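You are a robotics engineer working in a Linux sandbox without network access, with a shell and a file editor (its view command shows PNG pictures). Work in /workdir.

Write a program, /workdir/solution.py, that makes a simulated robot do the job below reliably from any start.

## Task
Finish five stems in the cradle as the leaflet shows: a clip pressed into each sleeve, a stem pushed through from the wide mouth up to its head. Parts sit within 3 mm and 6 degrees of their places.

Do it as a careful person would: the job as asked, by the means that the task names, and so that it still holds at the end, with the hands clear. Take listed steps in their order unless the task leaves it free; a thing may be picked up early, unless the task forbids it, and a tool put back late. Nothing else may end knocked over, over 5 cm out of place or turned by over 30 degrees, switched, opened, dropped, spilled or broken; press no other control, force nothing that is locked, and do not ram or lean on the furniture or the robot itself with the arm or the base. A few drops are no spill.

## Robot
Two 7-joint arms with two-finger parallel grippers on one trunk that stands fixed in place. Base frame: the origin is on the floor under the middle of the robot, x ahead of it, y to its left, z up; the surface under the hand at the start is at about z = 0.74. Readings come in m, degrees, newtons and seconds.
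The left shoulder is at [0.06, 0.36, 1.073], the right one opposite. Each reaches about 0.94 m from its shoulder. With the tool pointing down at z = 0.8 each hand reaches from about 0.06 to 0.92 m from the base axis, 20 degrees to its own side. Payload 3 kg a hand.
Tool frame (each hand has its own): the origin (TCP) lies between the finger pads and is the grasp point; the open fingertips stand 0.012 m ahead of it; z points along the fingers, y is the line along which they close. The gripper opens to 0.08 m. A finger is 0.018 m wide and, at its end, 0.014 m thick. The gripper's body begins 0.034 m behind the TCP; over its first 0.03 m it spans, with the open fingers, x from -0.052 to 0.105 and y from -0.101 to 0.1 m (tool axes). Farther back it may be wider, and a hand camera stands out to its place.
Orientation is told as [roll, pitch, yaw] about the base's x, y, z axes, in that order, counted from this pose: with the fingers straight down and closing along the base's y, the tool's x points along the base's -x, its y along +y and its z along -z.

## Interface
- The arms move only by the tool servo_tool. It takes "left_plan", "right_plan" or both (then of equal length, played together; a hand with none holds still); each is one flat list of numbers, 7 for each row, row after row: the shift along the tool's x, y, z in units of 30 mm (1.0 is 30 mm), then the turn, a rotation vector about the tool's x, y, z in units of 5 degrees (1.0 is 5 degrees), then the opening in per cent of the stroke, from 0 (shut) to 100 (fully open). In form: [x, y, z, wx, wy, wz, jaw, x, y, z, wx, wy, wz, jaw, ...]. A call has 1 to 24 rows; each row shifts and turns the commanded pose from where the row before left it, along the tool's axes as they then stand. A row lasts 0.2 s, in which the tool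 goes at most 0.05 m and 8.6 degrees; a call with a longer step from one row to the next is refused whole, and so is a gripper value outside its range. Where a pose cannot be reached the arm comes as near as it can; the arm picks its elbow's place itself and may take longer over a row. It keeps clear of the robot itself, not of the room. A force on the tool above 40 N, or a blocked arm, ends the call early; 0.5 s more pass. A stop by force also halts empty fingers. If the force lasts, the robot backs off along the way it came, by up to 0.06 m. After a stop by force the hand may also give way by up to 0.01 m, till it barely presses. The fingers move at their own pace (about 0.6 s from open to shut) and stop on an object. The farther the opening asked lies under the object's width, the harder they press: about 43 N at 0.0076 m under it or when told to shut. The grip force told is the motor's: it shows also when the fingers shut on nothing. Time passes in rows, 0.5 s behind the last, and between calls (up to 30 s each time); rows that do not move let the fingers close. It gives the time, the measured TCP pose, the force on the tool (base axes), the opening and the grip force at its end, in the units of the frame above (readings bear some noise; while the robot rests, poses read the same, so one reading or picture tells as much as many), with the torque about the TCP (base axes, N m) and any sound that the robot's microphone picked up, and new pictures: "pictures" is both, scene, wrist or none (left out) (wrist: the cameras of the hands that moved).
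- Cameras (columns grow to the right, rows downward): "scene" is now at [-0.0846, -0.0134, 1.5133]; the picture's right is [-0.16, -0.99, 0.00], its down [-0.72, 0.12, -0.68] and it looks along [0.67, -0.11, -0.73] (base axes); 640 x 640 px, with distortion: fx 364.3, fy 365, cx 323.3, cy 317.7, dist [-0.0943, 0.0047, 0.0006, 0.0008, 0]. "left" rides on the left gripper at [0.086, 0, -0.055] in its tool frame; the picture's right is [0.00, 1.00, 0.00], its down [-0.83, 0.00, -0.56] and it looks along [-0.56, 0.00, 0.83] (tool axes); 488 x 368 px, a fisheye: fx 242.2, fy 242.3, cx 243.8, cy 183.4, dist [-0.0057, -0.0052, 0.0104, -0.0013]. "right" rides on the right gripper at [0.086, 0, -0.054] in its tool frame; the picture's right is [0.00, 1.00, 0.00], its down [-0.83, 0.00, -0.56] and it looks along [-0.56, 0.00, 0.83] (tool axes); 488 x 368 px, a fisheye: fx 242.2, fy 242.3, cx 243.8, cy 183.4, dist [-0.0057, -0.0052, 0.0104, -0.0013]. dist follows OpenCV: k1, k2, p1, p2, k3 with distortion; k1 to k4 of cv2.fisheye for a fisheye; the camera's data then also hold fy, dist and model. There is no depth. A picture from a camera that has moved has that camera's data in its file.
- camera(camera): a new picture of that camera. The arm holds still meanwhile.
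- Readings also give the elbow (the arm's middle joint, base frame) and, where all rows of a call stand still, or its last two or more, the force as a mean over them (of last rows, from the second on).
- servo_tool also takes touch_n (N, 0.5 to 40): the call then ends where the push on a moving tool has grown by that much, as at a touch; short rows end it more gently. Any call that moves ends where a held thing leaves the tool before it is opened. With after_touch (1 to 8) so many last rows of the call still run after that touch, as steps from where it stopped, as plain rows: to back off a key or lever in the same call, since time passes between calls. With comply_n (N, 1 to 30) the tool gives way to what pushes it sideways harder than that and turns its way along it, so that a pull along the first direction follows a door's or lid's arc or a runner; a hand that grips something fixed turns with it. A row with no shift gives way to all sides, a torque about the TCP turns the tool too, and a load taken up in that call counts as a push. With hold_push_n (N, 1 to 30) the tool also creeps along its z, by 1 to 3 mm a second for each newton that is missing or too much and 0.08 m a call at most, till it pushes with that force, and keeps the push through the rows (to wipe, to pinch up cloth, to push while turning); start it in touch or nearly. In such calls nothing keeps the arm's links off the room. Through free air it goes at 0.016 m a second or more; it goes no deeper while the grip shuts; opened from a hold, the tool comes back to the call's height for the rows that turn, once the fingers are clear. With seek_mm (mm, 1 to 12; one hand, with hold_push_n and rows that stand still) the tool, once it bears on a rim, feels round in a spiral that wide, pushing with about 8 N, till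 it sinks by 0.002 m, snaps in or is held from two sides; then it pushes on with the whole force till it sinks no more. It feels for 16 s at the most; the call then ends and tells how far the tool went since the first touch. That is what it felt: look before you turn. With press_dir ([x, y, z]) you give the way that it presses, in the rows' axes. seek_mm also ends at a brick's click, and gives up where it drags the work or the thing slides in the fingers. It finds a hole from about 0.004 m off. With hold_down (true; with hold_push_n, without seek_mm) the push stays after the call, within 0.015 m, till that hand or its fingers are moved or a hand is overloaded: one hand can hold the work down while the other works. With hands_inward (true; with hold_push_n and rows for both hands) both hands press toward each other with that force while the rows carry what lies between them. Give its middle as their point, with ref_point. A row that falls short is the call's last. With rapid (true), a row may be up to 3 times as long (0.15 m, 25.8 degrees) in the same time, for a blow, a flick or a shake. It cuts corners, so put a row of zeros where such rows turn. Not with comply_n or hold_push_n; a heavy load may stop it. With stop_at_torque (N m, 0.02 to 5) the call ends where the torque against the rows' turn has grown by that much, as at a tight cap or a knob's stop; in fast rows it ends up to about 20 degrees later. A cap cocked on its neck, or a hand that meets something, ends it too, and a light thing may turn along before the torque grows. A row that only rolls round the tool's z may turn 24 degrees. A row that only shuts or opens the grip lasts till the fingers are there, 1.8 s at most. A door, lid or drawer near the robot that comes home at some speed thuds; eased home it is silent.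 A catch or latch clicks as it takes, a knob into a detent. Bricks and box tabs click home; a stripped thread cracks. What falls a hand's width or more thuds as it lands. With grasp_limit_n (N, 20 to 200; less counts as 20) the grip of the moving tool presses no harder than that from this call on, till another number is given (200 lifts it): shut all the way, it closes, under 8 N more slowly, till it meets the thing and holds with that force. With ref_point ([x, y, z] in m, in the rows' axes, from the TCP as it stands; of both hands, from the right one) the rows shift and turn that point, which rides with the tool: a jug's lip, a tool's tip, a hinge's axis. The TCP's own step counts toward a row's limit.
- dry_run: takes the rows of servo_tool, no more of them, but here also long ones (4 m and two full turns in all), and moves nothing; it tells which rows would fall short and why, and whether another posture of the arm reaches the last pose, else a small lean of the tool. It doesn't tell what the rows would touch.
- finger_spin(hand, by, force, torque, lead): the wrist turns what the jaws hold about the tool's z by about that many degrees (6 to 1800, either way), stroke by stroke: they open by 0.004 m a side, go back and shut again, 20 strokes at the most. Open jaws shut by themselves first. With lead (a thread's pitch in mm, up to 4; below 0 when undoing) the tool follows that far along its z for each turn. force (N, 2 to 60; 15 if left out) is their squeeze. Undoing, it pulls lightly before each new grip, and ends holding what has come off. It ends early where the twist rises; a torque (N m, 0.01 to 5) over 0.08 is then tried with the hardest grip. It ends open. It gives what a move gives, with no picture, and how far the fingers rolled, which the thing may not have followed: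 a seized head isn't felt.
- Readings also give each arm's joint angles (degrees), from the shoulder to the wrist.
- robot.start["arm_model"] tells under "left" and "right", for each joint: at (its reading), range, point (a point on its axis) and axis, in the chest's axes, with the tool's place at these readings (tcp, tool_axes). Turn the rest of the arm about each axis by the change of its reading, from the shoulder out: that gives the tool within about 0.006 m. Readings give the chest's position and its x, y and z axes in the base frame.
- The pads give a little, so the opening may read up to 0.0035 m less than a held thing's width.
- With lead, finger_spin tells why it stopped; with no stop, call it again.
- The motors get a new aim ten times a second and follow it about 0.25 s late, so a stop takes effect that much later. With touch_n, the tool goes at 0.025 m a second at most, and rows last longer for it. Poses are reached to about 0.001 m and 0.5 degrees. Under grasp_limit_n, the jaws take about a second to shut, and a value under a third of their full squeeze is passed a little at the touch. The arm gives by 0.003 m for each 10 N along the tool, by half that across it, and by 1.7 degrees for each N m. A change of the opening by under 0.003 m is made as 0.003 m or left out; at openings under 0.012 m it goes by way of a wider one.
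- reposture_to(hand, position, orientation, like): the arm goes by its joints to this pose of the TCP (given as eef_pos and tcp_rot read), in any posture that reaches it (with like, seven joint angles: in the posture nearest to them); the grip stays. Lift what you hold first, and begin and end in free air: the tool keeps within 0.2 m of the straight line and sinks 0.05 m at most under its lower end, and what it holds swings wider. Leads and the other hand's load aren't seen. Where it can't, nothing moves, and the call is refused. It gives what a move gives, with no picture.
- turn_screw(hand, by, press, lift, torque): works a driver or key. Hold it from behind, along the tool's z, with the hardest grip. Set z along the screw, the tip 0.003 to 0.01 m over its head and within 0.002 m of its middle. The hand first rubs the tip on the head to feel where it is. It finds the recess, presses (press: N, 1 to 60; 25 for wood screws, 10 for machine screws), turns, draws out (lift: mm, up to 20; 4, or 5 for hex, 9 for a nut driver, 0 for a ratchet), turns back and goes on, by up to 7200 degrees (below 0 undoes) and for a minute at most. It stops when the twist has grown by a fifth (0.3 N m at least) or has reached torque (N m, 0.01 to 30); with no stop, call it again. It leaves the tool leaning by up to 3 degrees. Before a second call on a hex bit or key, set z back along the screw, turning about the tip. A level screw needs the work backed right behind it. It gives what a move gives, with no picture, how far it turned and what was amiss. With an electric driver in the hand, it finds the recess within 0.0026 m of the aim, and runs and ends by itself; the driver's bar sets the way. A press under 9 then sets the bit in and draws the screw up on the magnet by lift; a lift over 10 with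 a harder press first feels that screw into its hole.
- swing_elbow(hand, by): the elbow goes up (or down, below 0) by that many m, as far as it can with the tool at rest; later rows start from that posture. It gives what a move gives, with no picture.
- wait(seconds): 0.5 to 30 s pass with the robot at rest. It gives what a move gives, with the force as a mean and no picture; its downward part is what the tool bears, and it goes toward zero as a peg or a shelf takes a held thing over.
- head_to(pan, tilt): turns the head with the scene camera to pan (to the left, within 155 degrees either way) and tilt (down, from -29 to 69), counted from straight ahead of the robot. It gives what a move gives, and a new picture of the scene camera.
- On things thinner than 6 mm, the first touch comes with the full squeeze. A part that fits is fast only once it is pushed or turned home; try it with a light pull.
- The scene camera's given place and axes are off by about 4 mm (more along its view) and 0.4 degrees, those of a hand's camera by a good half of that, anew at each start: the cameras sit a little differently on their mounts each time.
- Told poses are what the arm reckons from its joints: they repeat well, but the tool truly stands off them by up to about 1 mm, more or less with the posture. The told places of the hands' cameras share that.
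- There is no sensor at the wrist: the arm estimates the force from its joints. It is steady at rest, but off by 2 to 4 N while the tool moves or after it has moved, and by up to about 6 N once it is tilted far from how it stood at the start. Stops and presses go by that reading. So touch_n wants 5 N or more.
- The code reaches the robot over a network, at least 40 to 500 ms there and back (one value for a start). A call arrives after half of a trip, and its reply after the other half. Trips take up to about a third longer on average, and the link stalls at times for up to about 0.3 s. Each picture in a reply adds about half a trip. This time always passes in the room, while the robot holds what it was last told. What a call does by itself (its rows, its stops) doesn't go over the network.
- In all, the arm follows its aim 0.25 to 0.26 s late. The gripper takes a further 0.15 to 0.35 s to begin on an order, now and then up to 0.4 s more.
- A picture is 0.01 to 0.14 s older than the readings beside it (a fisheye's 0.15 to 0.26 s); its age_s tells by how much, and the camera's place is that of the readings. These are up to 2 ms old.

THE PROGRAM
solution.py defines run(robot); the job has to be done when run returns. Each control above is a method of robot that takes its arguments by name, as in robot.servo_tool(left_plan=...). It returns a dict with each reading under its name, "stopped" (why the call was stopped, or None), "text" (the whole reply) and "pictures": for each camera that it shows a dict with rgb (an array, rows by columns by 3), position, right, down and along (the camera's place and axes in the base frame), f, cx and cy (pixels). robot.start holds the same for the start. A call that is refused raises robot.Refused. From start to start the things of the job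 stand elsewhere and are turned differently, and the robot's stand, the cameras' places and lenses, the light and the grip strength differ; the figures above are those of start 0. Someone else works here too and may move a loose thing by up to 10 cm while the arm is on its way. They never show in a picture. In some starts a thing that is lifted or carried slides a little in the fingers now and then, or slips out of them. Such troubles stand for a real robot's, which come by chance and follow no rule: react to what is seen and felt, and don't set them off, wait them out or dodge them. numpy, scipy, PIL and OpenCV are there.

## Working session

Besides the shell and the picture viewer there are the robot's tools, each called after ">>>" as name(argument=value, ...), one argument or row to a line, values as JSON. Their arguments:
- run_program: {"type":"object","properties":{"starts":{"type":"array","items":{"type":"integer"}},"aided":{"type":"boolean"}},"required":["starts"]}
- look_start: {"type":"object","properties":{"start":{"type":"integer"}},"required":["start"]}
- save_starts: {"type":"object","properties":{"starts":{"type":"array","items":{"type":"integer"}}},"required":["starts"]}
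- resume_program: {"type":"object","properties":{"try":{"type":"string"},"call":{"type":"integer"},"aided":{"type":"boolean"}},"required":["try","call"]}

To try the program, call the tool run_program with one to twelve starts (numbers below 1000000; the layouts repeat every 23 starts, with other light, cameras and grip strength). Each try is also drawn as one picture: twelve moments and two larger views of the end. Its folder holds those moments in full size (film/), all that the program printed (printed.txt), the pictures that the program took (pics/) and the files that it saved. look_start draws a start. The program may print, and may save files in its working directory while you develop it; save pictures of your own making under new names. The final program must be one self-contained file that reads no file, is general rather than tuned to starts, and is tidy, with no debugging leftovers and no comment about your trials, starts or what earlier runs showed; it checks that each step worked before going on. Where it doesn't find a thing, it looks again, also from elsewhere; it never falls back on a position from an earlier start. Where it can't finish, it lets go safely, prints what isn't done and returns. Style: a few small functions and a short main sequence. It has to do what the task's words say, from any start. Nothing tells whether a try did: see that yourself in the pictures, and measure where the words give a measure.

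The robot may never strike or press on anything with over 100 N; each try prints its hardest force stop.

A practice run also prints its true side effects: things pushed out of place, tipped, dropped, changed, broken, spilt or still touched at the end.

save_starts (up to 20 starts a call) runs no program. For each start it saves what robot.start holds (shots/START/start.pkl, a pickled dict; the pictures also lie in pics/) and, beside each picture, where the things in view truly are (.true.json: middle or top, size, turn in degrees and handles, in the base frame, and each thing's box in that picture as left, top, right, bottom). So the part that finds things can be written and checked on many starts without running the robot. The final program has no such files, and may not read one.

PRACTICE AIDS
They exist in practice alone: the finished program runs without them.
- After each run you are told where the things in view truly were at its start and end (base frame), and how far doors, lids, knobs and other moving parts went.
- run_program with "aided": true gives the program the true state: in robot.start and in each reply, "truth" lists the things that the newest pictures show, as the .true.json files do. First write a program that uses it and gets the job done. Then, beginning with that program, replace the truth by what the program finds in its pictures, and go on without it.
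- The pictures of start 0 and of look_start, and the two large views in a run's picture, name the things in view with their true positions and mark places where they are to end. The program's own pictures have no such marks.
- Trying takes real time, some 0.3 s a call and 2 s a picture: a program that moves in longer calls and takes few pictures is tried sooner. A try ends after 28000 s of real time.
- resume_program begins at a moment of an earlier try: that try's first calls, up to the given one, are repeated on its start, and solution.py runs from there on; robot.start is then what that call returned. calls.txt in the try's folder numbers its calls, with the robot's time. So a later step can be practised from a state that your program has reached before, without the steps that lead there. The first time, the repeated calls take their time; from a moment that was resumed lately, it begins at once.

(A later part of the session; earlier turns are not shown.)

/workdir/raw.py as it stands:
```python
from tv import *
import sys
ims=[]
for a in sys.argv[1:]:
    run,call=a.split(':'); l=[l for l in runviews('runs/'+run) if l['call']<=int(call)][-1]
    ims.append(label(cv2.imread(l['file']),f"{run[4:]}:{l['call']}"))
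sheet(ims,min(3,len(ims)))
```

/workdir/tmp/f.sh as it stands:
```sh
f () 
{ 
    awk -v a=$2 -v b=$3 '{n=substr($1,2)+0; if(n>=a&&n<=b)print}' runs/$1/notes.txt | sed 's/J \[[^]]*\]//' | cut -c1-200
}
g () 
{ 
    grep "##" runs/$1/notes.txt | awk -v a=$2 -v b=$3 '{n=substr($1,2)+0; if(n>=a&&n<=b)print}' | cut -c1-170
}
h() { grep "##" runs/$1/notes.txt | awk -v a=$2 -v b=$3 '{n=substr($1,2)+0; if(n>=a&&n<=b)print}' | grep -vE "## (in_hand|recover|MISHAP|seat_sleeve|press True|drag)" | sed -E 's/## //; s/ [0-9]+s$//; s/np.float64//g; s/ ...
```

```bash
cd /workdir; cat crop.py | head -30; . tmp/f.sh; f 054_start0 792 814 | cut -c1-130; python raw.py 054_start0:810 054_start0:813
```

```text
from tv import *
import sys
# crop.py name half  run:call[:x,y] ...
name,half=sys.argv[1],float(sys.argv[2]); ims=[]
for a in sys.argv[3:]:
    run,call,*xy=a.split(':'); ls=[l for l in runviews('runs/'+run) if l['call']<=int(call)]; l=ls[-1]; v=rv(l)
    ts=[t for t in l['truth'] if name in t['name']]; ref=np.r_[eval(xy[0]),0] if xy else v.place
    if ts:
        t=min(ts,key=lambda t:apart(np.array(t['centre'])*1000,ref)); p=np.array(t['centre'])*1000
    if not ts or xy and apart(p,ref)>30: t=dict(yaw=90,tilt='?'); p=np.r_[ref[:2],776]
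    ims.append(label(patch(v,Thing('t',p,t['yaw']),p[2]+4,half=half,res=half/140),f"{run[4:]}:{l['call']} t{t['tilt']} {p.round().astype(int)}"))
sheet(ims,min(5,len(ims)))
[792] r 11 [792.7 -69.1 815.7] [  0.  -14.9  89.9] F [ 0.5 -0.3 -0.8] gap 76.0    
[793] r 1 [792.8 -69.  791.2] [ -0.1 -14.8  90.1] F [ 2.2 -0.8  0.7] gap 76.0  {'touch_n': 6}  
[794] r 1 [792.7 -69.5 782.9] [  0.  -14.8  90. ] F [0.1 0.7 0.4] gap 76.0  {'touch_n': 6} stopped in row 1 (right hand): the forc
[795] r 1 [792.9 -69.4 782.9] [ -0.1 -14.8  90.1] F [-0.2  0.7  2.3] gap 76.0  {'touch_n': 6}  
[796] r 2 [793.  -69.4 782.8] [ -0.1 -14.8  90. ] F [-0.2  0.9  3.8] gap 76.0    
[797] r 2 [793.1 -69.4 782.7] [  0.  -14.8  90. ] F [-0.9  0.5  4.5] gap 76.0    
[798] r 2 [793.2 -69.4 782.7] [ -0.1 -14.8  90. ] F [-1.3  0.4  5.8] gap 76.0    
[799] r 2 [793.5 -69.2 782.7] [ -0.1 -14.8  90. ] F [-1.1  0.6  5.7] gap 75.6    
[800] r 2 [794.2 -69.3 782.2] [ -0.1 -14.8  90. ] F [-2.8 -0.6 10.8] gap 76.0    
[801] r 18 [796.1 -56.4 782. ] [ -1.  -14.3  90.3] F [-2.7 -2.9  2.9] gap 76.0  {'touch_n': 18} stopped in row 8 (right hand): the
[802] r 16 [797.  -56.6 781.5] [ -1.7 -13.9  90.4] F [ 1.1 -1.7  2.5] gap 76.0  {'touch_n': 18} stopped in row 6 (right hand): the
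[803] r 16 [793.9 -56.2 780.8] [ -2.1 -13.7  90.5] F [-0.7 -1.9  0.3] gap 76.0  {'touch_n': 18} stopped in row 6 (right hand): the
[804] r 16 [796.6 -56.2 780.2] [ -2.3 -13.4  90.6] F [-2.2 -2.1 -0.1] gap 76.0  {'touch_n': 18} stopped in row 5 (right hand): the
[805] r 16 [790.1  -8.3 775.1] [ -2.2 -13.4  90.6] F [ 1.6  0.3 -0.6] gap 76.0  {'touch_n': 18}  
[806] r 2 [790.4  -8.1 795. ] [ -2.2 -13.4  90.5] F [ 1.8  0.  -1.2] gap 76.0    
[806] ## drag  27s
[807] r 13 [753.2   8.7 813.4] [ -0.1  -0.2 165.2] F [-0.2  0.2 -1.7] gap 79.7    
[808] r 1 [753.6   8.8 802.1] [  0.   -0.3 165.1] F [-0.3 -1.2 -1.5] gap 79.7  {'touch_n': 8}  
[809] r 2 [753.8   8.7 802.5] [ -0.1  -0.2 165.1] F [-0.3 -1.1 -1.7] gap 79.7    
[811] r 6 [777.1   1.8 910.9] [ -0.1  20.  165. ] F [-0.8 -0.5 -3.3] gap 79.7    
[812] r 2 [777.2   1.8 910.7] [ -0.1  20.  165. ] F [-0.9 -0.7 -3.4] gap 79.7    
[813] ## inspect GONE clip [837.9 -13.9 765.5] 0.42 12s
[814] r 9 [ 660.6 -142.3  813.3] [   0.    -0.2 -165. ] F [-0.6 -1.2 -0.4] gap 79.7    
```

View /workdir/tmp/m.png

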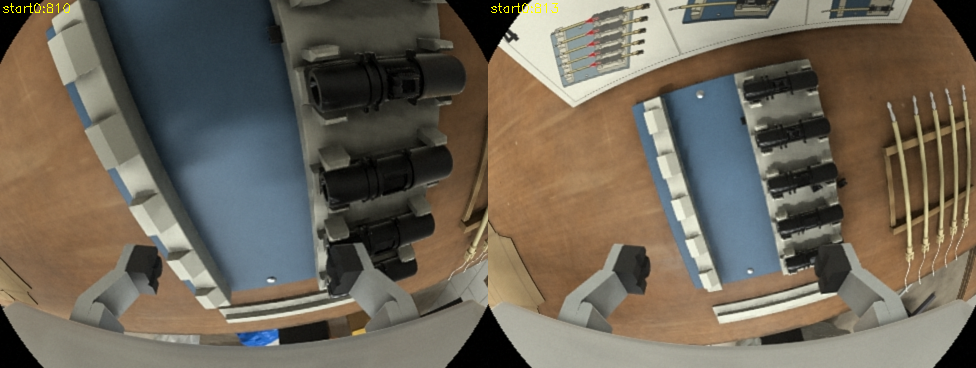

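```bash
cd /workdir; ./build.sh src/z_dev.py
```

```text
1901 solution.py
```

>>> run_program(
  starts=[34,35,36,41,26,28,44,45,42,43,25,29],
  aided=true,
)

```text
start 34: the program ran to its end; ended at 1400 s after 760 calls; force stops 0; side effects: none; picture: runs/055_start34/film.png
truly, at the start (base frame, m): bare sleeve middle [0.765, 0.336, 0.748], turned -93.0 degrees; bare stem middle [0.789, -0.151, 0.755], turned -4.0 degrees; bare sleeve middle [0.847, 0.326, 0.748], turned 51.0 degrees; bare stem middle [0.785, -0.187, 0.755], turned -6.0 degrees; bare sleeve middle [0.59, 0.341, 0.748], turned 36.0 degrees; bare stem middle [0.78, -0.222, 0.755], turned -7.0 degrees; bare sleeve middle [0.731, 0.261, 0.748], turned 19.0 degrees; bare stem middle [0.776, -0.258, 0.755], turned -8.0 degrees; bare sleeve middle [0.882, 0.213, 0.748], turned 128.0 degrees; bare stem middle [0.772, -0.293, 0.755], turned -10.0 degrees; tied white cord middle [0.615, -0.214, 0.745]; tied white cord middle [0.62, -0.179, 0.745]; tied white cord middle [0.625, -0.147, 0.745]; tied white cord middle [0.61, -0.249, 0.744]; tied white cord middle [0.605, -0.28, 0.744]; clip bar middle [0.597, 0.083, 0.746], turned -90.0 degrees
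truly, at the end (base frame, m): bare sleeve middle [0.77, 0.034, 0.776], turned 91.0 degrees; bare stem middle [0.86, 0.085, 0.774], turned 90.0 degrees; bare sleeve middle [0.815, 0.034, 0.776], turned 90.0 degrees; bare stem middle [0.815, 0.085, 0.774], turned 90.0 degrees; bare sleeve middle [0.68, 0.034, 0.776], turned 91.0 degrees; bare stem middle [0.724, 0.085, 0.774], turned 90.0 degrees; bare sleeve middle [0.725, 0.034, 0.776], turned 90.0 degrees; bare stem middle [0.77, 0.085, 0.774], turned 91.0 degrees; bare sleeve middle [0.86, 0.034, 0.776], turned 90.0 degrees; bare stem middle [0.68, 0.085, 0.774], turned 91.0 degrees; roller clip middle [0.815, 0.036, 0.784], turned 90.0 degrees; roller clip middle [0.68, 0.036, 0.784], turned 91.0 degrees; roller clip middle [0.86, 0.036, 0.784], turned 90.0 degrees; roller clip middle [0.725, 0.036, 0.784], turned 90.0 degrees; roller clip middle [0.77, 0.036, 0.784], turned 90.0 degrees; flat brown box right lid wing middle [0.614, 0.601, 0.741], turned to 0.0 degrees (shut 90.0, open 0.0)
truly, parts that move: flat brown box right lid wing turns from 90 (shut) to 0 (open) degrees: 0 at the start, 0 to 0 on the way, 0 at the end; flat brown box right back ear turns from 90 (shut) to 0 (open) degrees: 0 at the start, 0 to 0 on the way, 0 at the end; white tip turns from 0 (shut) to 90 (open) degrees: -5 at the start, -5 to -5 on the way, -5 at the end; white tip turns from 0 (shut) to 90 (open) degrees: 8 at the start, 8 to 8 on the way, 8 at the end; white tip turns from 0 (shut) to 90 (open) degrees: 3 at the start, 3 to 3 on the way, 3 at the end; white tip turns from 0 (shut) to 90 (open) degrees: -7 at the start, -7 to -7 on the way, -7 at the end; white tip turns from 0 (shut) to 90 (open) degrees: 4 at the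 start, 4 to 4 on the way, 4 at the end; flat brown box lid flap turns from 90 (shut) to 0 (open) degrees: 0 at the start, 0 to 0 on the way, 0 at the end
[760] ## real 2043

start 35: the program ran to its end; ended at 1351 s after 708 calls; force stops 0; side effects: none; picture: runs/055_start35/film.png
truly, at the start (base frame, m): bare sleeve middle [0.68, 0.217, 0.748], turned -18.0 degrees; bare stem middle [0.72, -0.197, 0.755], turned -17.0 degrees; bare sleeve middle [0.79, 0.237, 0.748], turned 11.0 degrees; bare stem middle [0.708, -0.231, 0.755], turned -19.0 degrees; bare sleeve middle [0.817, 0.33, 0.748], turned -77.0 degrees; bare stem middle [0.696, -0.265, 0.755], turned -20.0 degrees; bare sleeve middle [0.804, 0.164, 0.748], turned 16.0 degrees; bare stem middle [0.684, -0.298, 0.755], turned -21.0 degrees; bare sleeve middle [0.88, 0.195, 0.748], turned 118.0 degrees; bare stem middle [0.671, -0.332, 0.755], turned -23.0 degrees; roller clip middle [0.588, 0.215, 0.742], turned -64.0 degrees; tied white cord middle [0.549, -0.187, 0.744]; tied white cord middle [0.561, -0.157, 0.745]; tied white cord middle [0.537, -0.219, 0.74]; clip bar middle [0.602, 0.039, 0.746], turned -113.0 degrees; stem rest middle [0.708, -0.269, 0.746], turned -110.0 degrees
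truly, at the end (base frame, m): bare sleeve middle [0.725, -0.061, 0.778], turned 90.0 degrees; bare stem middle [0.861, -0.015, 0.774], turned 90.0 degrees; bare sleeve middle [0.68, -0.066, 0.776], turned 90.0 degrees; bare stem middle [0.814, -0.015, 0.774], turned 90.0 degrees; bare sleeve middle [0.815, -0.066, 0.776], turned 90.0 degrees; bare stem middle [0.77, -0.016, 0.774], turned 90.0 degrees; bare sleeve middle [0.86, -0.066, 0.776], turned 90.0 degrees; bare stem middle [0.725, -0.01, 0.777], turned 90.0 degrees; bare sleeve middle [0.77, -0.066, 0.776], turned 90.0 degrees; bare stem middle [0.82, -0.617, 0.744], turned 3.0 degrees; roller clip middle [0.725, -0.059, 0.786], turned 91.0 degrees; roller clip middle [0.86, -0.064, 0.784], turned 90.0 degrees; roller clip middle [0.815, -0.064, 0.784], turned 90.0 degrees; roller clip middle [0.68, -0.064, 0.784], turned 90.0 degrees; roller clip middle [0.77, -0.064, 0.784], turned 90.0 degrees; flat brown box right back ear middle [0.604, 0.6, 0.741], turned to 0.0 degrees (shut 90.0, open 0.0)
truly, parts that move: flat brown box right back ear turns from 90 (shut) to 0 (open) degrees: 0 at the start, 0 to 0 on the way, 0 at the end; flat brown box right lid wing turns from 90 (shut) to 0 (open) degrees: 0 at the start, 0 to 0 on the way, 0 at the end; white tip turns from 0 (shut) to 90 (open) degrees: 3 at the start, -30.2 to 8.4 on the way, -2.6 at the end; white tip turns from 0 (shut) to 90 (open) degrees: 8 at the start, 8 to 8 on the way, 8 at the end; white tip turns from 0 (shut) to 90 (open) degrees: 3 at the start, 3 to 3 on the way, 3 at the end; white tip turns from 0 (shut) to 90 (open) degrees: -7 at the start, -7 to -7 on the way, -7 at the end; white tip turns from 0 (shut) to 90 (open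) degrees: -5 at the start, -5 to -5 on the way, -5 at the end; white tip turns from 0 (shut) to 90 (open) degrees: 4 at the start, 4 to 4 on the way, 4 at the end
Not finished: a stem is not seen to lie in its sleeve. Not in place: 2 stem(s).
[708] ## real 1881

start 36: the program ran to its end; ended at 1130 s after 697 calls; force stops 0; side effects: none; picture: runs/055_start36/film.png
truly, at the start (base frame, m): bare sleeve middle [0.606, 0.25, 0.748], turned 10.0 degrees; bare stem middle [0.814, -0.148, 0.755], turned 2.0 degrees; bare sleeve middle [0.729, 0.237, 0.748], turned -99.0 degrees; bare stem middle [0.814, -0.184, 0.755], turned 0.0 degrees; bare sleeve middle [0.696, 0.317, 0.748], turned -165.0 degrees; bare stem middle [0.813, -0.22, 0.755], turned -1.0 degrees; bare sleeve middle [0.84, 0.339, 0.748], turned 110.0 degrees; bare stem middle [0.813, -0.256, 0.755], turned -2.0 degrees; bare sleeve middle [0.578, 0.333, 0.748], turned 138.0 degrees; bare stem middle [0.812, -0.291, 0.755], turned -4.0 degrees; roller clip middle [0.616, -0.056, 0.742], turned -79.0 degrees; tied white cord middle [0.645, -0.296, 0.744]; tied white cord middle [0.646, -0.264, 0.744]; clip bar middle [0.597, 0.083, 0.746], turned -90.0 degrees; tied white cord middle [0.648, -0.229, 0.745]; tied white cord middle [0.649, -0.194, 0.745]
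truly, at the end (base frame, m): bare sleeve middle [0.68, 0.034, 0.776], turned 90.0 degrees; bare stem middle [0.861, 0.085, 0.774], turned 90.0 degrees; bare sleeve middle [0.815, 0.034, 0.776], turned 90.0 degrees; bare stem middle [0.815, 0.085, 0.774], turned 90.0 degrees; bare sleeve middle [0.77, 0.033, 0.776], turned 91.0 degrees; bare stem middle [0.77, 0.085, 0.774], turned 91.0 degrees; bare sleeve middle [0.725, 0.034, 0.776], turned 90.0 degrees; bare stem middle [0.724, 0.085, 0.774], turned 90.0 degrees; bare sleeve middle [0.86, 0.034, 0.776], turned 90.0 degrees; bare stem middle [0.679, 0.085, 0.774], turned 90.0 degrees; roller clip middle [0.68, 0.036, 0.784], turned 92.0 degrees; roller clip middle [0.77, 0.035, 0.784], turned 91.0 degrees; roller clip middle [0.725, 0.036, 0.784], turned 90.0 degrees; roller clip middle [0.86, 0.036, 0.784], turned 90.0 degrees; roller clip middle [0.815, 0.036, 0.784], turned 91.0 degrees; flat brown box right lid wing middle [0.615, 0.6, 0.741], turned to 0.0 degrees (shut 90.0, open 0.0)
truly, parts that move: flat brown box right lid wing turns from 90 (shut) to 0 (open) degrees: 0 at the start, 0 to 0 on the way, 0 at the end; white tip turns from 0 (shut) to 90 (open) degrees: -5 at the start, -20.1 to 4 on the way, -2 at the end; flat brown box lid flap turns from 90 (shut) to 0 (open) degrees: 0 at the start, 0 to 0 on the way, 0 at the end; flat brown box right back ear turns from 90 (shut) to 0 (open) degrees: 0 at the start, 0 to 0 on the way, 0 at the end; white tip turns from 0 (shut) to 90 (open) degrees: -5 at the start, -5 to -5 on the way, -5 at the end; white tip turns from 0 (shut) to 90 (open) degrees: 8 at the start, 8 to 8 on the way, 8 at the end; white tip turns from 0 (shut) to 90 (open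) degrees: 3 at the start, 3 to 3 on the way, 3 at the end; white tip turns from 0 (shut) to 90 (open) degrees: -4.3 at the start, -4.3 to -4.3 on the way, -4.3 at the end
[697] ## real 1781

start 41: the program ran to its end; ended at 1822 s after 913 calls; force stops 0; side effects: none; picture: runs/055_start41/film.png
truly, at the start (base frame, m): bare sleeve middle [0.807, 0.313, 0.748], turned 1.0 degrees; bare stem middle [0.828, -0.153, 0.755], turned 3.0 degrees; bare sleeve middle [0.588, 0.361, 0.748], turned 156.0 degrees; bare stem middle [0.829, -0.189, 0.755], turned 1.0 degrees; bare sleeve middle [0.888, 0.397, 0.748], turned 146.0 degrees; bare stem middle [0.829, -0.225, 0.755], turned 0.0 degrees; bare sleeve middle [0.719, 0.332, 0.748], turned -98.0 degrees; bare stem middle [0.829, -0.261, 0.755], turned -1.0 degrees; bare sleeve middle [0.848, -0.079, 0.748], turned -30.0 degrees; bare stem middle [0.829, -0.296, 0.755], turned -3.0 degrees; roller clip middle [0.555, 0.237, 0.742], turned -20.0 degrees; roller clip middle [0.636, -0.004, 0.742], turned -66.0 degrees; flat brown box lid flap middle [0.715, 0.512, 0.741], turned to 0.0 degrees (shut 90.0, open 0.0); tied white cord middle [0.664, -0.202, 0.745]; clip bar middle [0.597, 0.083, 0.746], turned -90.0 degrees; tied white cord middle [0.665, -0.171, 0.745]
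truly, at the end (base frame, m): bare sleeve middle [0.725, 0.034, 0.776], turned 90.0 degrees; bare stem middle [0.859, 0.085, 0.774], turned 91.0 degrees; bare sleeve middle [0.86, 0.034, 0.776], turned 91.0 degrees; bare stem middle [0.815, 0.085, 0.774], turned 90.0 degrees; bare sleeve middle [0.815, 0.034, 0.776], turned 90.0 degrees; bare stem middle [0.769, 0.084, 0.774], turned 90.0 degrees; bare sleeve middle [0.77, 0.033, 0.776], turned 90.0 degrees; bare stem middle [0.725, 0.085, 0.774], turned 90.0 degrees; bare sleeve middle [0.68, 0.034, 0.776], turned 90.0 degrees; bare stem middle [0.681, 0.085, 0.774], turned 90.0 degrees; roller clip middle [0.68, 0.036, 0.784], turned 91.0 degrees; roller clip middle [0.77, 0.035, 0.784], turned 91.0 degrees; roller clip middle [0.86, 0.036, 0.784], turned 92.0 degrees; roller clip middle [0.815, 0.036, 0.784], turned 91.0 degrees; roller clip middle [0.725, 0.036, 0.784], turned 90.0 degrees; flat brown box right lid wing middle [0.615, 0.6, 0.741], turned to 0.0 degrees (shut 90.0, open 0.0)
truly, parts that move: flat brown box lid flap turns from 90 (shut) to 0 (open) degrees: 0 at the start, 0 to 0 on the way, 0 at the end; flat brown box right lid wing turns from 90 (shut) to 0 (open) degrees: 0 at the start, 0 to 0 on the way, 0 at the end; flat brown box right back ear turns from 90 (shut) to 0 (open) degrees: 0 at the start, 0 to 0 on the way, 0 at the end; white tip turns from 0 (shut) to 90 (open) degrees: -5 at the start, -5 to -5 on the way, -5 at the end; white tip turns from 0 (shut) to 90 (open) degrees: 8 at the start, 8 to 8 on the way, 8 at the end; white tip turns from 0 (shut) to 90 (open) degrees: 3 at the start, 3 to 3 on the way, 3 at the end; white tip turns from 0 (shut) to 90 (open) degrees: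 4 at the start, -27.8 to 9.8 on the way, -2.5 at the end; flat brown box lid turns from 90 (shut) to 0 (open) degrees: 0 at the start, 0 to 0 on the way, 0 at the end
[913] ## real 2578

start 26: the program ran to its end; ended at 1474 s after 715 calls; force stops 0; side effects: none; picture: runs/055_start26/film.png
truly, at the start (base frame, m): bare sleeve middle [0.741, 0.37, 0.748], turned -170.0 degrees; bare stem middle [0.741, -0.073, 0.755], turned -9.0 degrees; bare sleeve middle [0.606, 0.259, 0.748], turned 20.0 degrees; bare stem middle [0.733, -0.108, 0.755], turned -11.0 degrees; bare sleeve middle [0.669, 0.428, 0.748], turned -99.0 degrees; bare stem middle [0.726, -0.143, 0.755], turned -12.0 degrees; bare sleeve middle [0.652, 0.321, 0.748], turned 165.0 degrees; bare stem middle [0.719, -0.178, 0.755], turned -13.0 degrees; bare sleeve middle [0.79, 0.259, 0.748], turned 165.0 degrees; bare stem middle [0.712, -0.213, 0.755], turned -15.0 degrees; roller clip middle [0.636, 0.21, 0.742], turned -68.0 degrees; roller clip middle [0.555, -0.069, 0.742], turned -80.0 degrees; roller clip middle [0.606, -0.064, 0.742], turned 149.0 degrees; tied white cord middle [0.554, -0.155, 0.743]; tied white cord middle [0.562, -0.121, 0.744]; tied white cord middle [0.547, -0.186, 0.742]
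truly, at the end (base frame, m): bare sleeve middle [0.815, 0.034, 0.776], turned 91.0 degrees; bare stem middle [0.86, 0.085, 0.774], turned 90.0 degrees; bare sleeve middle [0.68, 0.034, 0.776], turned 91.0 degrees; bare stem middle [0.815, 0.085, 0.774], turned 91.0 degrees; bare sleeve middle [0.725, 0.034, 0.776], turned 91.0 degrees; bare stem middle [0.77, 0.085, 0.774], turned 90.0 degrees; bare sleeve middle [0.86, 0.034, 0.776], turned 90.0 degrees; bare stem middle [0.724, 0.085, 0.774], turned 91.0 degrees; bare sleeve middle [0.77, 0.034, 0.776], turned 91.0 degrees; bare stem middle [0.68, 0.085, 0.774], turned 91.0 degrees; roller clip middle [0.68, 0.036, 0.784], turned 91.0 degrees; roller clip middle [0.77, 0.036, 0.784], turned 91.0 degrees; roller clip middle [0.725, 0.036, 0.784], turned 91.0 degrees; roller clip middle [0.815, 0.036, 0.784], turned 91.0 degrees; roller clip middle [0.86, 0.036, 0.784], turned 90.0 degrees; flat brown box right lid wing middle [0.614, 0.601, 0.741], turned to 0.0 degrees (shut 90.0, open 0.0)
truly, parts that move: white tip turns from 0 (shut) to 90 (open) degrees: -5 at the start, -28.3 to 8 on the way, 1.8 at the end; white tip turns from 0 (shut) to 90 (open) degrees: -5 at the start, -5 to -5 on the way, -5 at the end; white tip turns from 0 (shut) to 90 (open) degrees: 8 at the start, 8 to 8 on the way, 8 at the end; white tip turns from 0 (shut) to 90 (open) degrees: 3 at the start, 3 to 3 on the way, 3 at the end; white tip turns from 0 (shut) to 90 (open) degrees: -7 at the start, -7 to -7 on the way, -7 at the end; white tip turns from 0 (shut) to 90 (open) degrees: 4 at the start, 4 to 4 on the way, 4 at the end; flat brown box right lid wing turns from 90 (shut) to 0 (open) degrees: 0 at the start, 0 to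 0 on the way, 0 at the end; flat brown box lid flap turns from 90 (shut) to 0 (open) degrees: 0 at the start, 0 to 0 on the way, 0 at the end
[715] ## real 2152

start 28: the program ran to its end; ended at 2851 s after 1711 calls; force stops 0; side effects: none; picture: runs/055_start28/film.png
truly, at the start (base frame, m): bare sleeve middle [0.719, 0.22, 0.748], turned -178.0 degrees; bare stem middle [0.666, -0.157, 0.755], turned 2.0 degrees; bare sleeve middle [0.874, 0.272, 0.748], turned -33.0 degrees; bare stem middle [0.666, -0.193, 0.755], turned 0.0 degrees; bare sleeve middle [0.703, 0.283, 0.748], turned 90.0 degrees; bare stem middle [0.665, -0.229, 0.755], turned -1.0 degrees; bare sleeve middle [0.583, 0.27, 0.748], turned -74.0 degrees; bare stem middle [0.665, -0.265, 0.755], turned -2.0 degrees; bare sleeve middle [0.783, 0.323, 0.748], turned 39.0 degrees; bare stem middle [0.665, -0.3, 0.755], turned -4.0 degrees; roller clip middle [0.658, 0.263, 0.742], turned 169.0 degrees; roller clip middle [0.629, 0.289, 0.742], turned 110.0 degrees; roller clip middle [0.744, 0.259, 0.742], turned 173.0 degrees; roller clip middle [0.644, 0.205, 0.742], turned -33.0 degrees; stem rest middle [0.679, -0.229, 0.746], turned -91.0 degrees; tied white cord middle [0.515, -0.2, 0.72]
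truly, at the end (base frame, m): bare sleeve middle [0.77, 0.033, 0.776], turned 90.0 degrees; bare stem middle [0.761, -0.473, 0.744], turned 0.0 degrees; bare sleeve middle [0.725, 0.033, 0.776], turned 90.0 degrees; bare stem middle [0.859, 0.028, 0.775], turned 90.0 degrees; bare sleeve middle [0.815, 0.033, 0.776], turned 90.0 degrees; bare stem middle [0.759, -0.402, 0.744], turned 0.0 degrees; bare sleeve middle [0.858, 0.034, 0.777], turned 90.0 degrees; bare stem middle [0.76, -0.436, 0.745], turned 1.0 degrees; bare sleeve middle [0.68, 0.033, 0.776], turned 90.0 degrees; bare stem middle [0.76, -0.505, 0.744], turned -3.0 degrees; roller clip middle [0.68, 0.035, 0.784], turned 90.0 degrees; roller clip middle [0.725, 0.035, 0.784], turned 90.0 degrees; roller clip middle [0.852, 0.036, 0.783], turned 90.0 degrees; roller clip middle [0.815, 0.035, 0.784], turned 90.0 degrees; roller clip middle [0.77, 0.035, 0.784], turned 90.0 degrees; tied white cord middle [0.589, -0.493, 0.742]
truly, parts that move: white tip turns from 0 (shut) to 90 (open) degrees: 8 at the start, 8 to 8 on the way, 8 at the end; white tip turns from 0 (shut) to 90 (open) degrees: -5 at the start, -5 to -5 on the way, -5 at the end; white tip turns from 0 (shut) to 90 (open) degrees: 3 at the start, 3 to 3 on the way, 3 at the end; white tip turns from 0 (shut) to 90 (open) degrees: -7 at the start, -7 to -7 on the way, -7 at the end; white tip turns from 0 (shut) to 90 (open) degrees: 4 at the start, 4 to 4 on the way, 4 at the end; flat brown box right lid wing turns from 90 (shut) to 0 (open) degrees: 0 at the start, 0 to 0 on the way, 0 at the end; flat brown box right back ear turns from 90 (shut) to 0 (open) degrees: 0 at the start, 0 to 0 on the way, 0 at the end; flat brown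 box lid flap turns from 90 (shut) to 0 (open) degrees: 0 at the start, 0 to 0 on the way, 0 at the end
[1662] ## set_upright  22s
[1676] ## set_upright  10s
[1689] ## set_upright  9s
[1706] ## set_upright  10s
Not finished: a stem is not seen to lie in its sleeve. Not in place: 5 stem(s).
[1711] ## real 3783

start 44: the program ran to its end; ended at 889 s after 535 calls; force stops 0; side effects: none; picture: runs/055_start44/film.png
truly, at the start (base frame, m): bare sleeve middle [0.598, 0.216, 0.748], turned -168.0 degrees; bare stem middle [0.81, -0.158, 0.755], turned 4.0 degrees; bare sleeve middle [0.774, 0.398, 0.748], turned 42.0 degrees; bare stem middle [0.81, -0.194, 0.755], turned 2.0 degrees; bare sleeve middle [0.781, 0.269, 0.748], turned 10.0 degrees; bare stem middle [0.81, -0.229, 0.755], turned 1.0 degrees; bare sleeve middle [0.723, 0.207, 0.748], turned 159.0 degrees; bare stem middle [0.811, -0.265, 0.755], turned 0.0 degrees; bare sleeve middle [0.854, 0.432, 0.748], turned 87.0 degrees; bare stem middle [0.811, -0.301, 0.755], turned -2.0 degrees; roller clip middle [0.584, 0.3, 0.742], turned 155.0 degrees; roller clip middle [0.535, 0.23, 0.742], turned -36.0 degrees; clip bar middle [0.597, 0.083, 0.746], turned -90.0 degrees; tied white cord middle [0.646, -0.207, 0.745]; tied white cord middle [0.647, -0.175, 0.745]; tied white cord middle [0.645, -0.242, 0.745]
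truly, at the end (base frame, m): bare sleeve middle [0.86, 0.034, 0.776], turned 89.0 degrees; bare stem middle [0.861, 0.081, 0.774], turned 89.0 degrees; bare sleeve middle [0.68, 0.034, 0.776], turned 90.0 degrees; bare stem middle [0.762, -0.402, 0.744], turned 0.0 degrees; bare sleeve middle [0.725, 0.034, 0.776], turned 90.0 degrees; bare stem middle [0.761, -0.436, 0.744], turned -1.0 degrees; bare sleeve middle [0.77, 0.034, 0.776], turned 90.0 degrees; bare stem middle [0.761, -0.473, 0.744], turned 0.0 degrees; bare sleeve middle [0.815, 0.034, 0.776], turned 90.0 degrees; bare stem middle [0.759, -0.507, 0.744], turned 0.0 degrees; roller clip middle [0.86, 0.036, 0.784], turned 89.0 degrees; roller clip middle [0.77, 0.036, 0.784], turned 90.0 degrees; roller clip middle [0.68, 0.036, 0.784], turned 91.0 degrees; roller clip middle [0.815, 0.036, 0.784], turned 90.0 degrees; roller clip middle [0.725, 0.036, 0.784], turned 90.0 degrees; tied white cord middle [0.595, -0.512, 0.742]
truly, parts that move: flat brown box right lid wing turns from 90 (shut) to 0 (open) degrees: 0 at the start, 0 to 0 on the way, 0 at the end; flat brown box right back ear turns from 90 (shut) to 0 (open) degrees: 0 at the start, 0 to 0 on the way, 0 at the end; white tip turns from 0 (shut) to 90 (open) degrees: -5 at the start, -5.9 to 63.3 on the way, 63.3 at the end; flat brown box lid flap turns from 90 (shut) to 0 (open) degrees: 0 at the start, 0 to 0 on the way, 0 at the end; flat brown box left lid wing turns from 90 (shut) to 0 (open) degrees: 0 at the start, 0 to 0 on the way, 0 at the end; flat brown box lid turns from 90 (shut) to 0 (open) degrees: 0 at the start, 0 to 0 on the way, 0 at the end
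Not finished: a stem does not go home. Not in place: 5 stem(s).
[535] ## real 1300

start 45: the program ran to its end; ended at 1743 s after 976 calls; force stops 1, the hardest at 40 N; side effects: none; picture: runs/055_start45/film.png
truly, at the start (base frame, m): bare sleeve middle [0.616, 0.36, 0.748], turned 116.0 degrees; bare stem middle [0.709, -0.095, 0.755], turned 14.0 degrees; bare sleeve middle [0.709, 0.422, 0.748], turned 66.0 degrees; bare stem middle [0.716, -0.13, 0.755], turned 12.0 degrees; bare sleeve middle [0.743, 0.297, 0.748], turned 172.0 degrees; bare stem middle [0.722, -0.165, 0.755], turned 11.0 degrees; bare sleeve middle [0.902, 0.451, 0.748], turned 30.0 degrees; bare stem middle [0.729, -0.201, 0.755], turned 10.0 degrees; bare sleeve middle [0.696, 0.353, 0.748], turned 174.0 degrees; bare stem middle [0.736, -0.236, 0.755], turned 8.0 degrees; roller clip middle [0.634, -0.02, 0.742], turned 131.0 degrees; tied white cord middle [0.552, -0.141, 0.744]; tied white cord middle [0.557, -0.172, 0.744]; tied white cord middle [0.562, -0.207, 0.744]; tied white cord middle [0.567, -0.242, 0.744]; tied white cord middle [0.573, -0.273, 0.744]
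truly, at the end (base frame, m): bare sleeve middle [0.86, 0.084, 0.776], turned 90.0 degrees; bare stem middle [0.861, 0.135, 0.774], turned 90.0 degrees; bare sleeve middle [0.68, 0.084, 0.776], turned 90.0 degrees; bare stem middle [0.814, 0.135, 0.774], turned 90.0 degrees; bare sleeve middle [0.725, 0.084, 0.776], turned 90.0 degrees; bare stem middle [0.725, 0.135, 0.774], turned 90.0 degrees; bare sleeve middle [0.815, 0.084, 0.776], turned 90.0 degrees; bare stem middle [0.77, 0.135, 0.774], turned 90.0 degrees; bare sleeve middle [0.77, 0.084, 0.776], turned 90.0 degrees; bare stem middle [0.679, 0.135, 0.774], turned 90.0 degrees; roller clip middle [0.68, 0.086, 0.784], turned 90.0 degrees; roller clip middle [0.86, 0.086, 0.784], turned 90.0 degrees; roller clip middle [0.815, 0.086, 0.784], turned 90.0 degrees; roller clip middle [0.77, 0.086, 0.784], turned 90.0 degrees; roller clip middle [0.725, 0.086, 0.784], turned 90.0 degrees; flat brown box right lid wing middle [0.614, 0.651, 0.741], turned to 0.0 degrees (shut 90.0, open 0.0)
truly, parts that move: white tip turns from 0 (shut) to 90 (open) degrees: -5 at the start, -5 to -5 on the way, -5 at the end; white tip turns from 0 (shut) to 90 (open) degrees: 8 at the start, 8 to 8 on the way, 8 at the end; white tip turns from 0 (shut) to 90 (open) degrees: 3 at the start, 3 to 3 on the way, 3 at the end; white tip turns from 0 (shut) to 90 (open) degrees: -7 at the start, -7 to -7 on the way, -7 at the end; white tip turns from 0 (shut) to 90 (open) degrees: 4 at the start, 4 to 4 on the way, 4 at the end; flat brown box right lid wing turns from 90 (shut) to 0 (open) degrees: 0 at the start, 0 to 0 on the way, 0 at the end; flat brown box lid flap turns from 90 (shut) to 0 (open) degrees: 0 at the start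, 0 to 0 on the way, 0 at the end; white tip turns from 0 (shut) to 90 (open) degrees: 4 at the start, -20.9 to 13 on the way, 1 at the end
[976] ## real 2411

start 42: the program ran to its end; ended at 1454 s after 797 calls; force stops 0; side effects: none; picture: runs/055_start42/film.png
truly, at the start (base frame, m): bare sleeve middle [0.608, 0.345, 0.748], turned -75.0 degrees; bare stem middle [0.761, -0.146, 0.755], turned 16.0 degrees; bare sleeve middle [0.727, 0.303, 0.748], turned 70.0 degrees; bare stem middle [0.769, -0.181, 0.755], turned 14.0 degrees; bare sleeve middle [0.718, 0.407, 0.748], turned 80.0 degrees; bare stem middle [0.777, -0.216, 0.755], turned 13.0 degrees; bare sleeve middle [0.878, 0.272, 0.748], turned -5.0 degrees; bare stem middle [0.785, -0.251, 0.755], turned 12.0 degrees; bare sleeve middle [0.614, 0.241, 0.748], turned -110.0 degrees; bare stem middle [0.793, -0.286, 0.755], turned 10.0 degrees; roller clip middle [0.635, -0.031, 0.742], turned 42.0 degrees; clip bar middle [0.597, 0.083, 0.746], turned -90.0 degrees; tied white cord middle [0.605, -0.198, 0.745]; tied white cord middle [0.611, -0.229, 0.745]; tied white cord middle [0.618, -0.264, 0.745]; tied white cord middle [0.625, -0.298, 0.744]
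truly, at the end (base frame, m): bare sleeve middle [0.725, 0.034, 0.776], turned 90.0 degrees; bare stem middle [0.86, 0.085, 0.774], turned 90.0 degrees; bare sleeve middle [0.815, 0.034, 0.776], turned 90.0 degrees; bare stem middle [0.815, 0.085, 0.774], turned 89.0 degrees; bare sleeve middle [0.68, 0.034, 0.776], turned 90.0 degrees; bare stem middle [0.771, 0.085, 0.774], turned 90.0 degrees; bare sleeve middle [0.77, 0.034, 0.776], turned 90.0 degrees; bare stem middle [0.724, 0.085, 0.774], turned 90.0 degrees; bare sleeve middle [0.86, 0.034, 0.776], turned 90.0 degrees; bare stem middle [0.681, 0.085, 0.774], turned 90.0 degrees; roller clip middle [0.725, 0.036, 0.784], turned 90.0 degrees; roller clip middle [0.86, 0.036, 0.784], turned 90.0 degrees; roller clip middle [0.68, 0.036, 0.784], turned 90.0 degrees; roller clip middle [0.77, 0.036, 0.784], turned 90.0 degrees; roller clip middle [0.815, 0.036, 0.784], turned 90.0 degrees; flat brown box right lid wing middle [0.614, 0.601, 0.741], turned to 0.0 degrees (shut 90.0, open 0.0)
truly, parts that move: flat brown box right lid wing turns from 90 (shut) to 0 (open) degrees: 0 at the start, 0 to 0 on the way, 0 at the end; flat brown box right back ear turns from 90 (shut) to 0 (open) degrees: 0 at the start, 0 to 0 on the way, 0 at the end; white tip turns from 0 (shut) to 90 (open) degrees: 8 at the start, -16.6 to 9.2 on the way, 7.9 at the end; white tip turns from 0 (shut) to 90 (open) degrees: -5 at the start, -5 to -5 on the way, -5 at the end; white tip turns from 0 (shut) to 90 (open) degrees: 8 at the start, 8 to 8 on the way, 8 at the end; white tip turns from 0 (shut) to 90 (open) degrees: 3 at the start, 3 to 3 on the way, 3 at the end; white tip turns from 0 (shut) to 90 (open) degrees: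 4 at the start, 4 to 4 on the way, 4 at the end; white tip turns from 0 (shut) to 90 (open) degrees: -7 at the start, -7 to -7 on the way, -7 at the end
[797] ## real 2085

start 43: the program ran to its end; ended at 1374 s after 779 calls; force stops 1, the hardest at 40 N; side effects: none; picture: runs/055_start43/film.png
truly, at the start (base frame, m): bare sleeve middle [0.589, 0.33, 0.748], turned 29.0 degrees; bare stem middle [0.775, -0.064, 0.755], turned -9.0 degrees; bare sleeve middle [0.636, 0.467, 0.748], turned 158.0 degrees; bare stem middle [0.768, -0.099, 0.755], turned -11.0 degrees; bare sleeve middle [0.818, 0.375, 0.748], turned 160.0 degrees; bare stem middle [0.76, -0.134, 0.755], turned -12.0 degrees; bare sleeve middle [0.687, 0.273, 0.748], turned 6.0 degrees; bare stem middle [0.753, -0.169, 0.755], turned -13.0 degrees; bare sleeve middle [0.793, 0.288, 0.748], turned -44.0 degrees; bare stem middle [0.746, -0.204, 0.755], turned -15.0 degrees; roller clip middle [0.561, -0.097, 0.742], turned 59.0 degrees; roller clip middle [0.582, -0.034, 0.742], turned -46.0 degrees; roller clip middle [0.612, 0.251, 0.742], turned -96.0 degrees; tied white cord middle [0.596, -0.112, 0.745]; tied white cord middle [0.604, -0.078, 0.745]; tied white cord middle [0.588, -0.146, 0.744]
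truly, at the end (base frame, m): bare sleeve middle [0.77, 0.084, 0.776], turned 90.0 degrees; bare stem middle [0.86, 0.135, 0.774], turned 90.0 degrees; bare sleeve middle [0.86, 0.084, 0.776], turned 90.0 degrees; bare stem middle [0.726, 0.135, 0.774], turned 90.0 degrees; bare sleeve middle [0.725, 0.084, 0.776], turned 90.0 degrees; bare stem middle [0.68, 0.135, 0.774], turned 90.0 degrees; bare sleeve middle [0.815, 0.084, 0.776], turned 90.0 degrees; bare stem middle [0.815, 0.135, 0.774], turned 90.0 degrees; bare sleeve middle [0.68, 0.083, 0.776], turned 90.0 degrees; bare stem middle [0.77, 0.135, 0.774], turned 90.0 degrees; roller clip middle [0.68, 0.085, 0.784], turned 89.0 degrees; roller clip middle [0.86, 0.086, 0.784], turned 90.0 degrees; roller clip middle [0.725, 0.086, 0.784], turned 89.0 degrees; roller clip middle [0.815, 0.086, 0.784], turned 89.0 degrees; roller clip middle [0.77, 0.086, 0.784], turned 90.0 degrees; flat brown box right lid wing middle [0.615, 0.65, 0.741], turned to 0.0 degrees (shut 90.0, open 0.0)
truly, parts that move: white tip turns from 0 (shut) to 90 (open) degrees: -5 at the start, -5 to -5 on the way, -5 at the end; white tip turns from 0 (shut) to 90 (open) degrees: 8 at the start, 8 to 8 on the way, 8 at the end; white tip turns from 0 (shut) to 90 (open) degrees: 3 at the start, 3 to 3 on the way, 3 at the end; white tip turns from 0 (shut) to 90 (open) degrees: -7 at the start, -7 to -7 on the way, -7 at the end; white tip turns from 0 (shut) to 90 (open) degrees: 4 at the start, 4 to 4 on the way, 4 at the end; flat brown box right lid wing turns from 90 (shut) to 0 (open) degrees: 0 at the start, 0 to 0 on the way, 0 at the end; flat brown box lid flap turns from 90 (shut) to 0 (open) degrees: 0 at the start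, 0 to 0 on the way, 0 at the end; flat brown box lid turns from 90 (shut) to 0 (open) degrees: 0 at the start, 0 to 0 on the way, 0 at the end
[683] ## comb_tip  45s
[779] ## real 2090

start 25: the program ran to its end; ended at 1502 s after 791 calls; force stops 0; side effects: none; picture: runs/055_start25/film.png
truly, at the start (base frame, m): bare sleeve middle [0.585, 0.289, 0.748], turned -20.0 degrees; bare stem middle [0.701, -0.081, 0.755], turned 19.0 degrees; bare sleeve middle [0.913, 0.423, 0.748], turned 54.0 degrees; bare stem middle [0.711, -0.115, 0.755], turned 17.0 degrees; bare sleeve middle [0.636, 0.45, 0.748], turned -141.0 degrees; bare stem middle [0.721, -0.15, 0.755], turned 16.0 degrees; bare sleeve middle [0.716, 0.28, 0.748], turned 164.0 degrees; bare stem middle [0.731, -0.184, 0.755], turned 15.0 degrees; bare sleeve middle [0.683, 0.376, 0.748], turned -169.0 degrees; bare stem middle [0.741, -0.218, 0.755], turned 13.0 degrees; tied white cord middle [0.556, -0.173, 0.744]; tied white cord middle [0.549, -0.142, 0.744]; clip bar middle [0.597, 0.133, 0.746], turned -90.0 degrees; tied white cord middle [0.565, -0.207, 0.745]; tied white cord middle [0.574, -0.241, 0.744]; tied white cord middle [0.583, -0.272, 0.744]
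truly, at the end (base frame, m): bare sleeve middle [0.86, 0.084, 0.776], turned 90.0 degrees; bare stem middle [0.861, 0.135, 0.774], turned 89.0 degrees; bare sleeve middle [0.68, 0.084, 0.776], turned 90.0 degrees; bare stem middle [0.816, 0.135, 0.774], turned 90.0 degrees; bare sleeve middle [0.725, 0.084, 0.776], turned 90.0 degrees; bare stem middle [0.77, 0.134, 0.774], turned 90.0 degrees; bare sleeve middle [0.77, 0.084, 0.776], turned 90.0 degrees; bare stem middle [0.726, 0.135, 0.774], turned 90.0 degrees; bare sleeve middle [0.815, 0.084, 0.776], turned 90.0 degrees; bare stem middle [0.679, 0.135, 0.774], turned 90.0 degrees; roller clip middle [0.68, 0.086, 0.784], turned 90.0 degrees; roller clip middle [0.86, 0.086, 0.784], turned 90.0 degrees; roller clip middle [0.725, 0.086, 0.784], turned 90.0 degrees; roller clip middle [0.77, 0.086, 0.784], turned 90.0 degrees; roller clip middle [0.815, 0.086, 0.784], turned 90.0 degrees; flat brown box right lid wing middle [0.615, 0.65, 0.741], turned to 0.0 degrees (shut 90.0, open 0.0)
truly, parts that move: flat brown box right lid wing turns from 90 (shut) to 0 (open) degrees: 0 at the start, 0 to 0 on the way, 0 at the end; white tip turns from 0 (shut) to 90 (open) degrees: -5 at the start, -90 to 12.4 on the way, -0.9 at the end; white tip turns from 0 (shut) to 90 (open) degrees: -5 at the start, -5 to -5 on the way, -5 at the end; white tip turns from 0 (shut) to 90 (open) degrees: 8 at the start, 8 to 8 on the way, 8 at the end; white tip turns from 0 (shut) to 90 (open) degrees: -7 at the start, -7 to -7 on the way, -7 at the end; white tip turns from 0 (shut) to 90 (open) degrees: 3 at the start, 3 to 3 on the way, 3 at the end; white tip turns from 0 (shut) to 90 (open) degrees: 4 at the start,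 4 to 4 on the way, 4 at the end; flat brown box lid flap turns from 90 (shut) to 0 (open) degrees: 0 at the start, 0 to 0 on the way, 0 at the end
[700] ## comb_tip  44s
[791] ## real 2268

start 29: the program ran to its end; ended at 1307 s after 778 calls; force stops 1, the hardest at 40 N; side effects: none; picture: runs/055_start29/film.png
truly, at the start (base frame, m): bare sleeve middle [0.741, 0.288, 0.748], turned 89.0 degrees; bare stem middle [0.754, -0.134, 0.755], turned 11.0 degrees; bare sleeve middle [0.635, -0.067, 0.748], turned 175.0 degrees; bare stem middle [0.759, -0.17, 0.755], turned 9.0 degrees; bare sleeve middle [0.67, 0.366, 0.748], turned 70.0 degrees; bare stem middle [0.764, -0.205, 0.755], turned 8.0 degrees; bare sleeve middle [0.804, 0.25, 0.748], turned -68.0 degrees; bare stem middle [0.769, -0.241, 0.755], turned 7.0 degrees; bare sleeve middle [0.794, 0.435, 0.748], turned -58.0 degrees; bare stem middle [0.774, -0.276, 0.755], turned 5.0 degrees; roller clip middle [0.644, 0.291, 0.742], turned -80.0 degrees; roller clip middle [0.57, 0.223, 0.742], turned -121.0 degrees; roller clip middle [0.657, 0.086, 0.75], turned -87.0 degrees; tied white cord middle [0.606, -0.275, 0.744]; tied white cord middle [0.602, -0.24, 0.745]; tied white cord middle [0.61, -0.307, 0.744]
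truly, at the end (base frame, m): bare sleeve middle [0.86, 0.034, 0.776], turned 90.0 degrees; bare stem middle [0.86, 0.085, 0.774], turned 90.0 degrees; bare sleeve middle [0.725, 0.034, 0.776], turned 90.0 degrees; bare stem middle [0.77, 0.085, 0.774], turned 90.0 degrees; bare sleeve middle [0.77, 0.034, 0.776], turned 90.0 degrees; bare stem middle [0.724, 0.085, 0.774], turned 90.0 degrees; bare sleeve middle [0.68, 0.034, 0.776], turned 90.0 degrees; bare stem middle [0.816, 0.085, 0.774], turned 89.0 degrees; bare sleeve middle [0.815, 0.034, 0.776], turned 90.0 degrees; bare stem middle [0.681, 0.085, 0.774], turned 90.0 degrees; roller clip middle [0.86, 0.036, 0.784], turned 89.0 degrees; roller clip middle [0.725, 0.036, 0.784], turned 91.0 degrees; roller clip middle [0.815, 0.036, 0.784], turned 89.0 degrees; roller clip middle [0.77, 0.036, 0.784], turned 90.0 degrees; roller clip middle [0.68, 0.036, 0.784], turned 90.0 degrees; flat brown box right lid wing middle [0.614, 0.601, 0.741], turned to 0.0 degrees (shut 90.0, open 0.0)
truly, parts that move: white tip turns from 0 (shut) to 90 (open) degrees: -5 at the start, -5 to -5 on the way, -5 at the end; white tip turns from 0 (shut) to 90 (open) degrees: 8 at the start, 8 to 8 on the way, 8 at the end; white tip turns from 0 (shut) to 90 (open) degrees: 3 at the start, 3 to 3 on the way, 3 at the end; white tip turns from 0 (shut) to 90 (open) degrees: -7 at the start, -7 to -7 on the way, -7 at the end; white tip turns from 0 (shut) to 90 (open) degrees: 4 at the start, 4 to 4 on the way, 4 at the end; flat brown box right lid wing turns from 90 (shut) to 0 (open) degrees: 0 at the start, 0 to 0 on the way, 0 at the end; flat brown box right back ear turns from 90 (shut) to 0 (open) degrees: 0 at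 the start, 0 to 0 on the way, 0 at the end; flat brown box lid flap turns from 90 (shut) to 0 (open) degrees: 0 at the start, 0 to 0 on the way, 0 at the end
[778] ## real 1888
```

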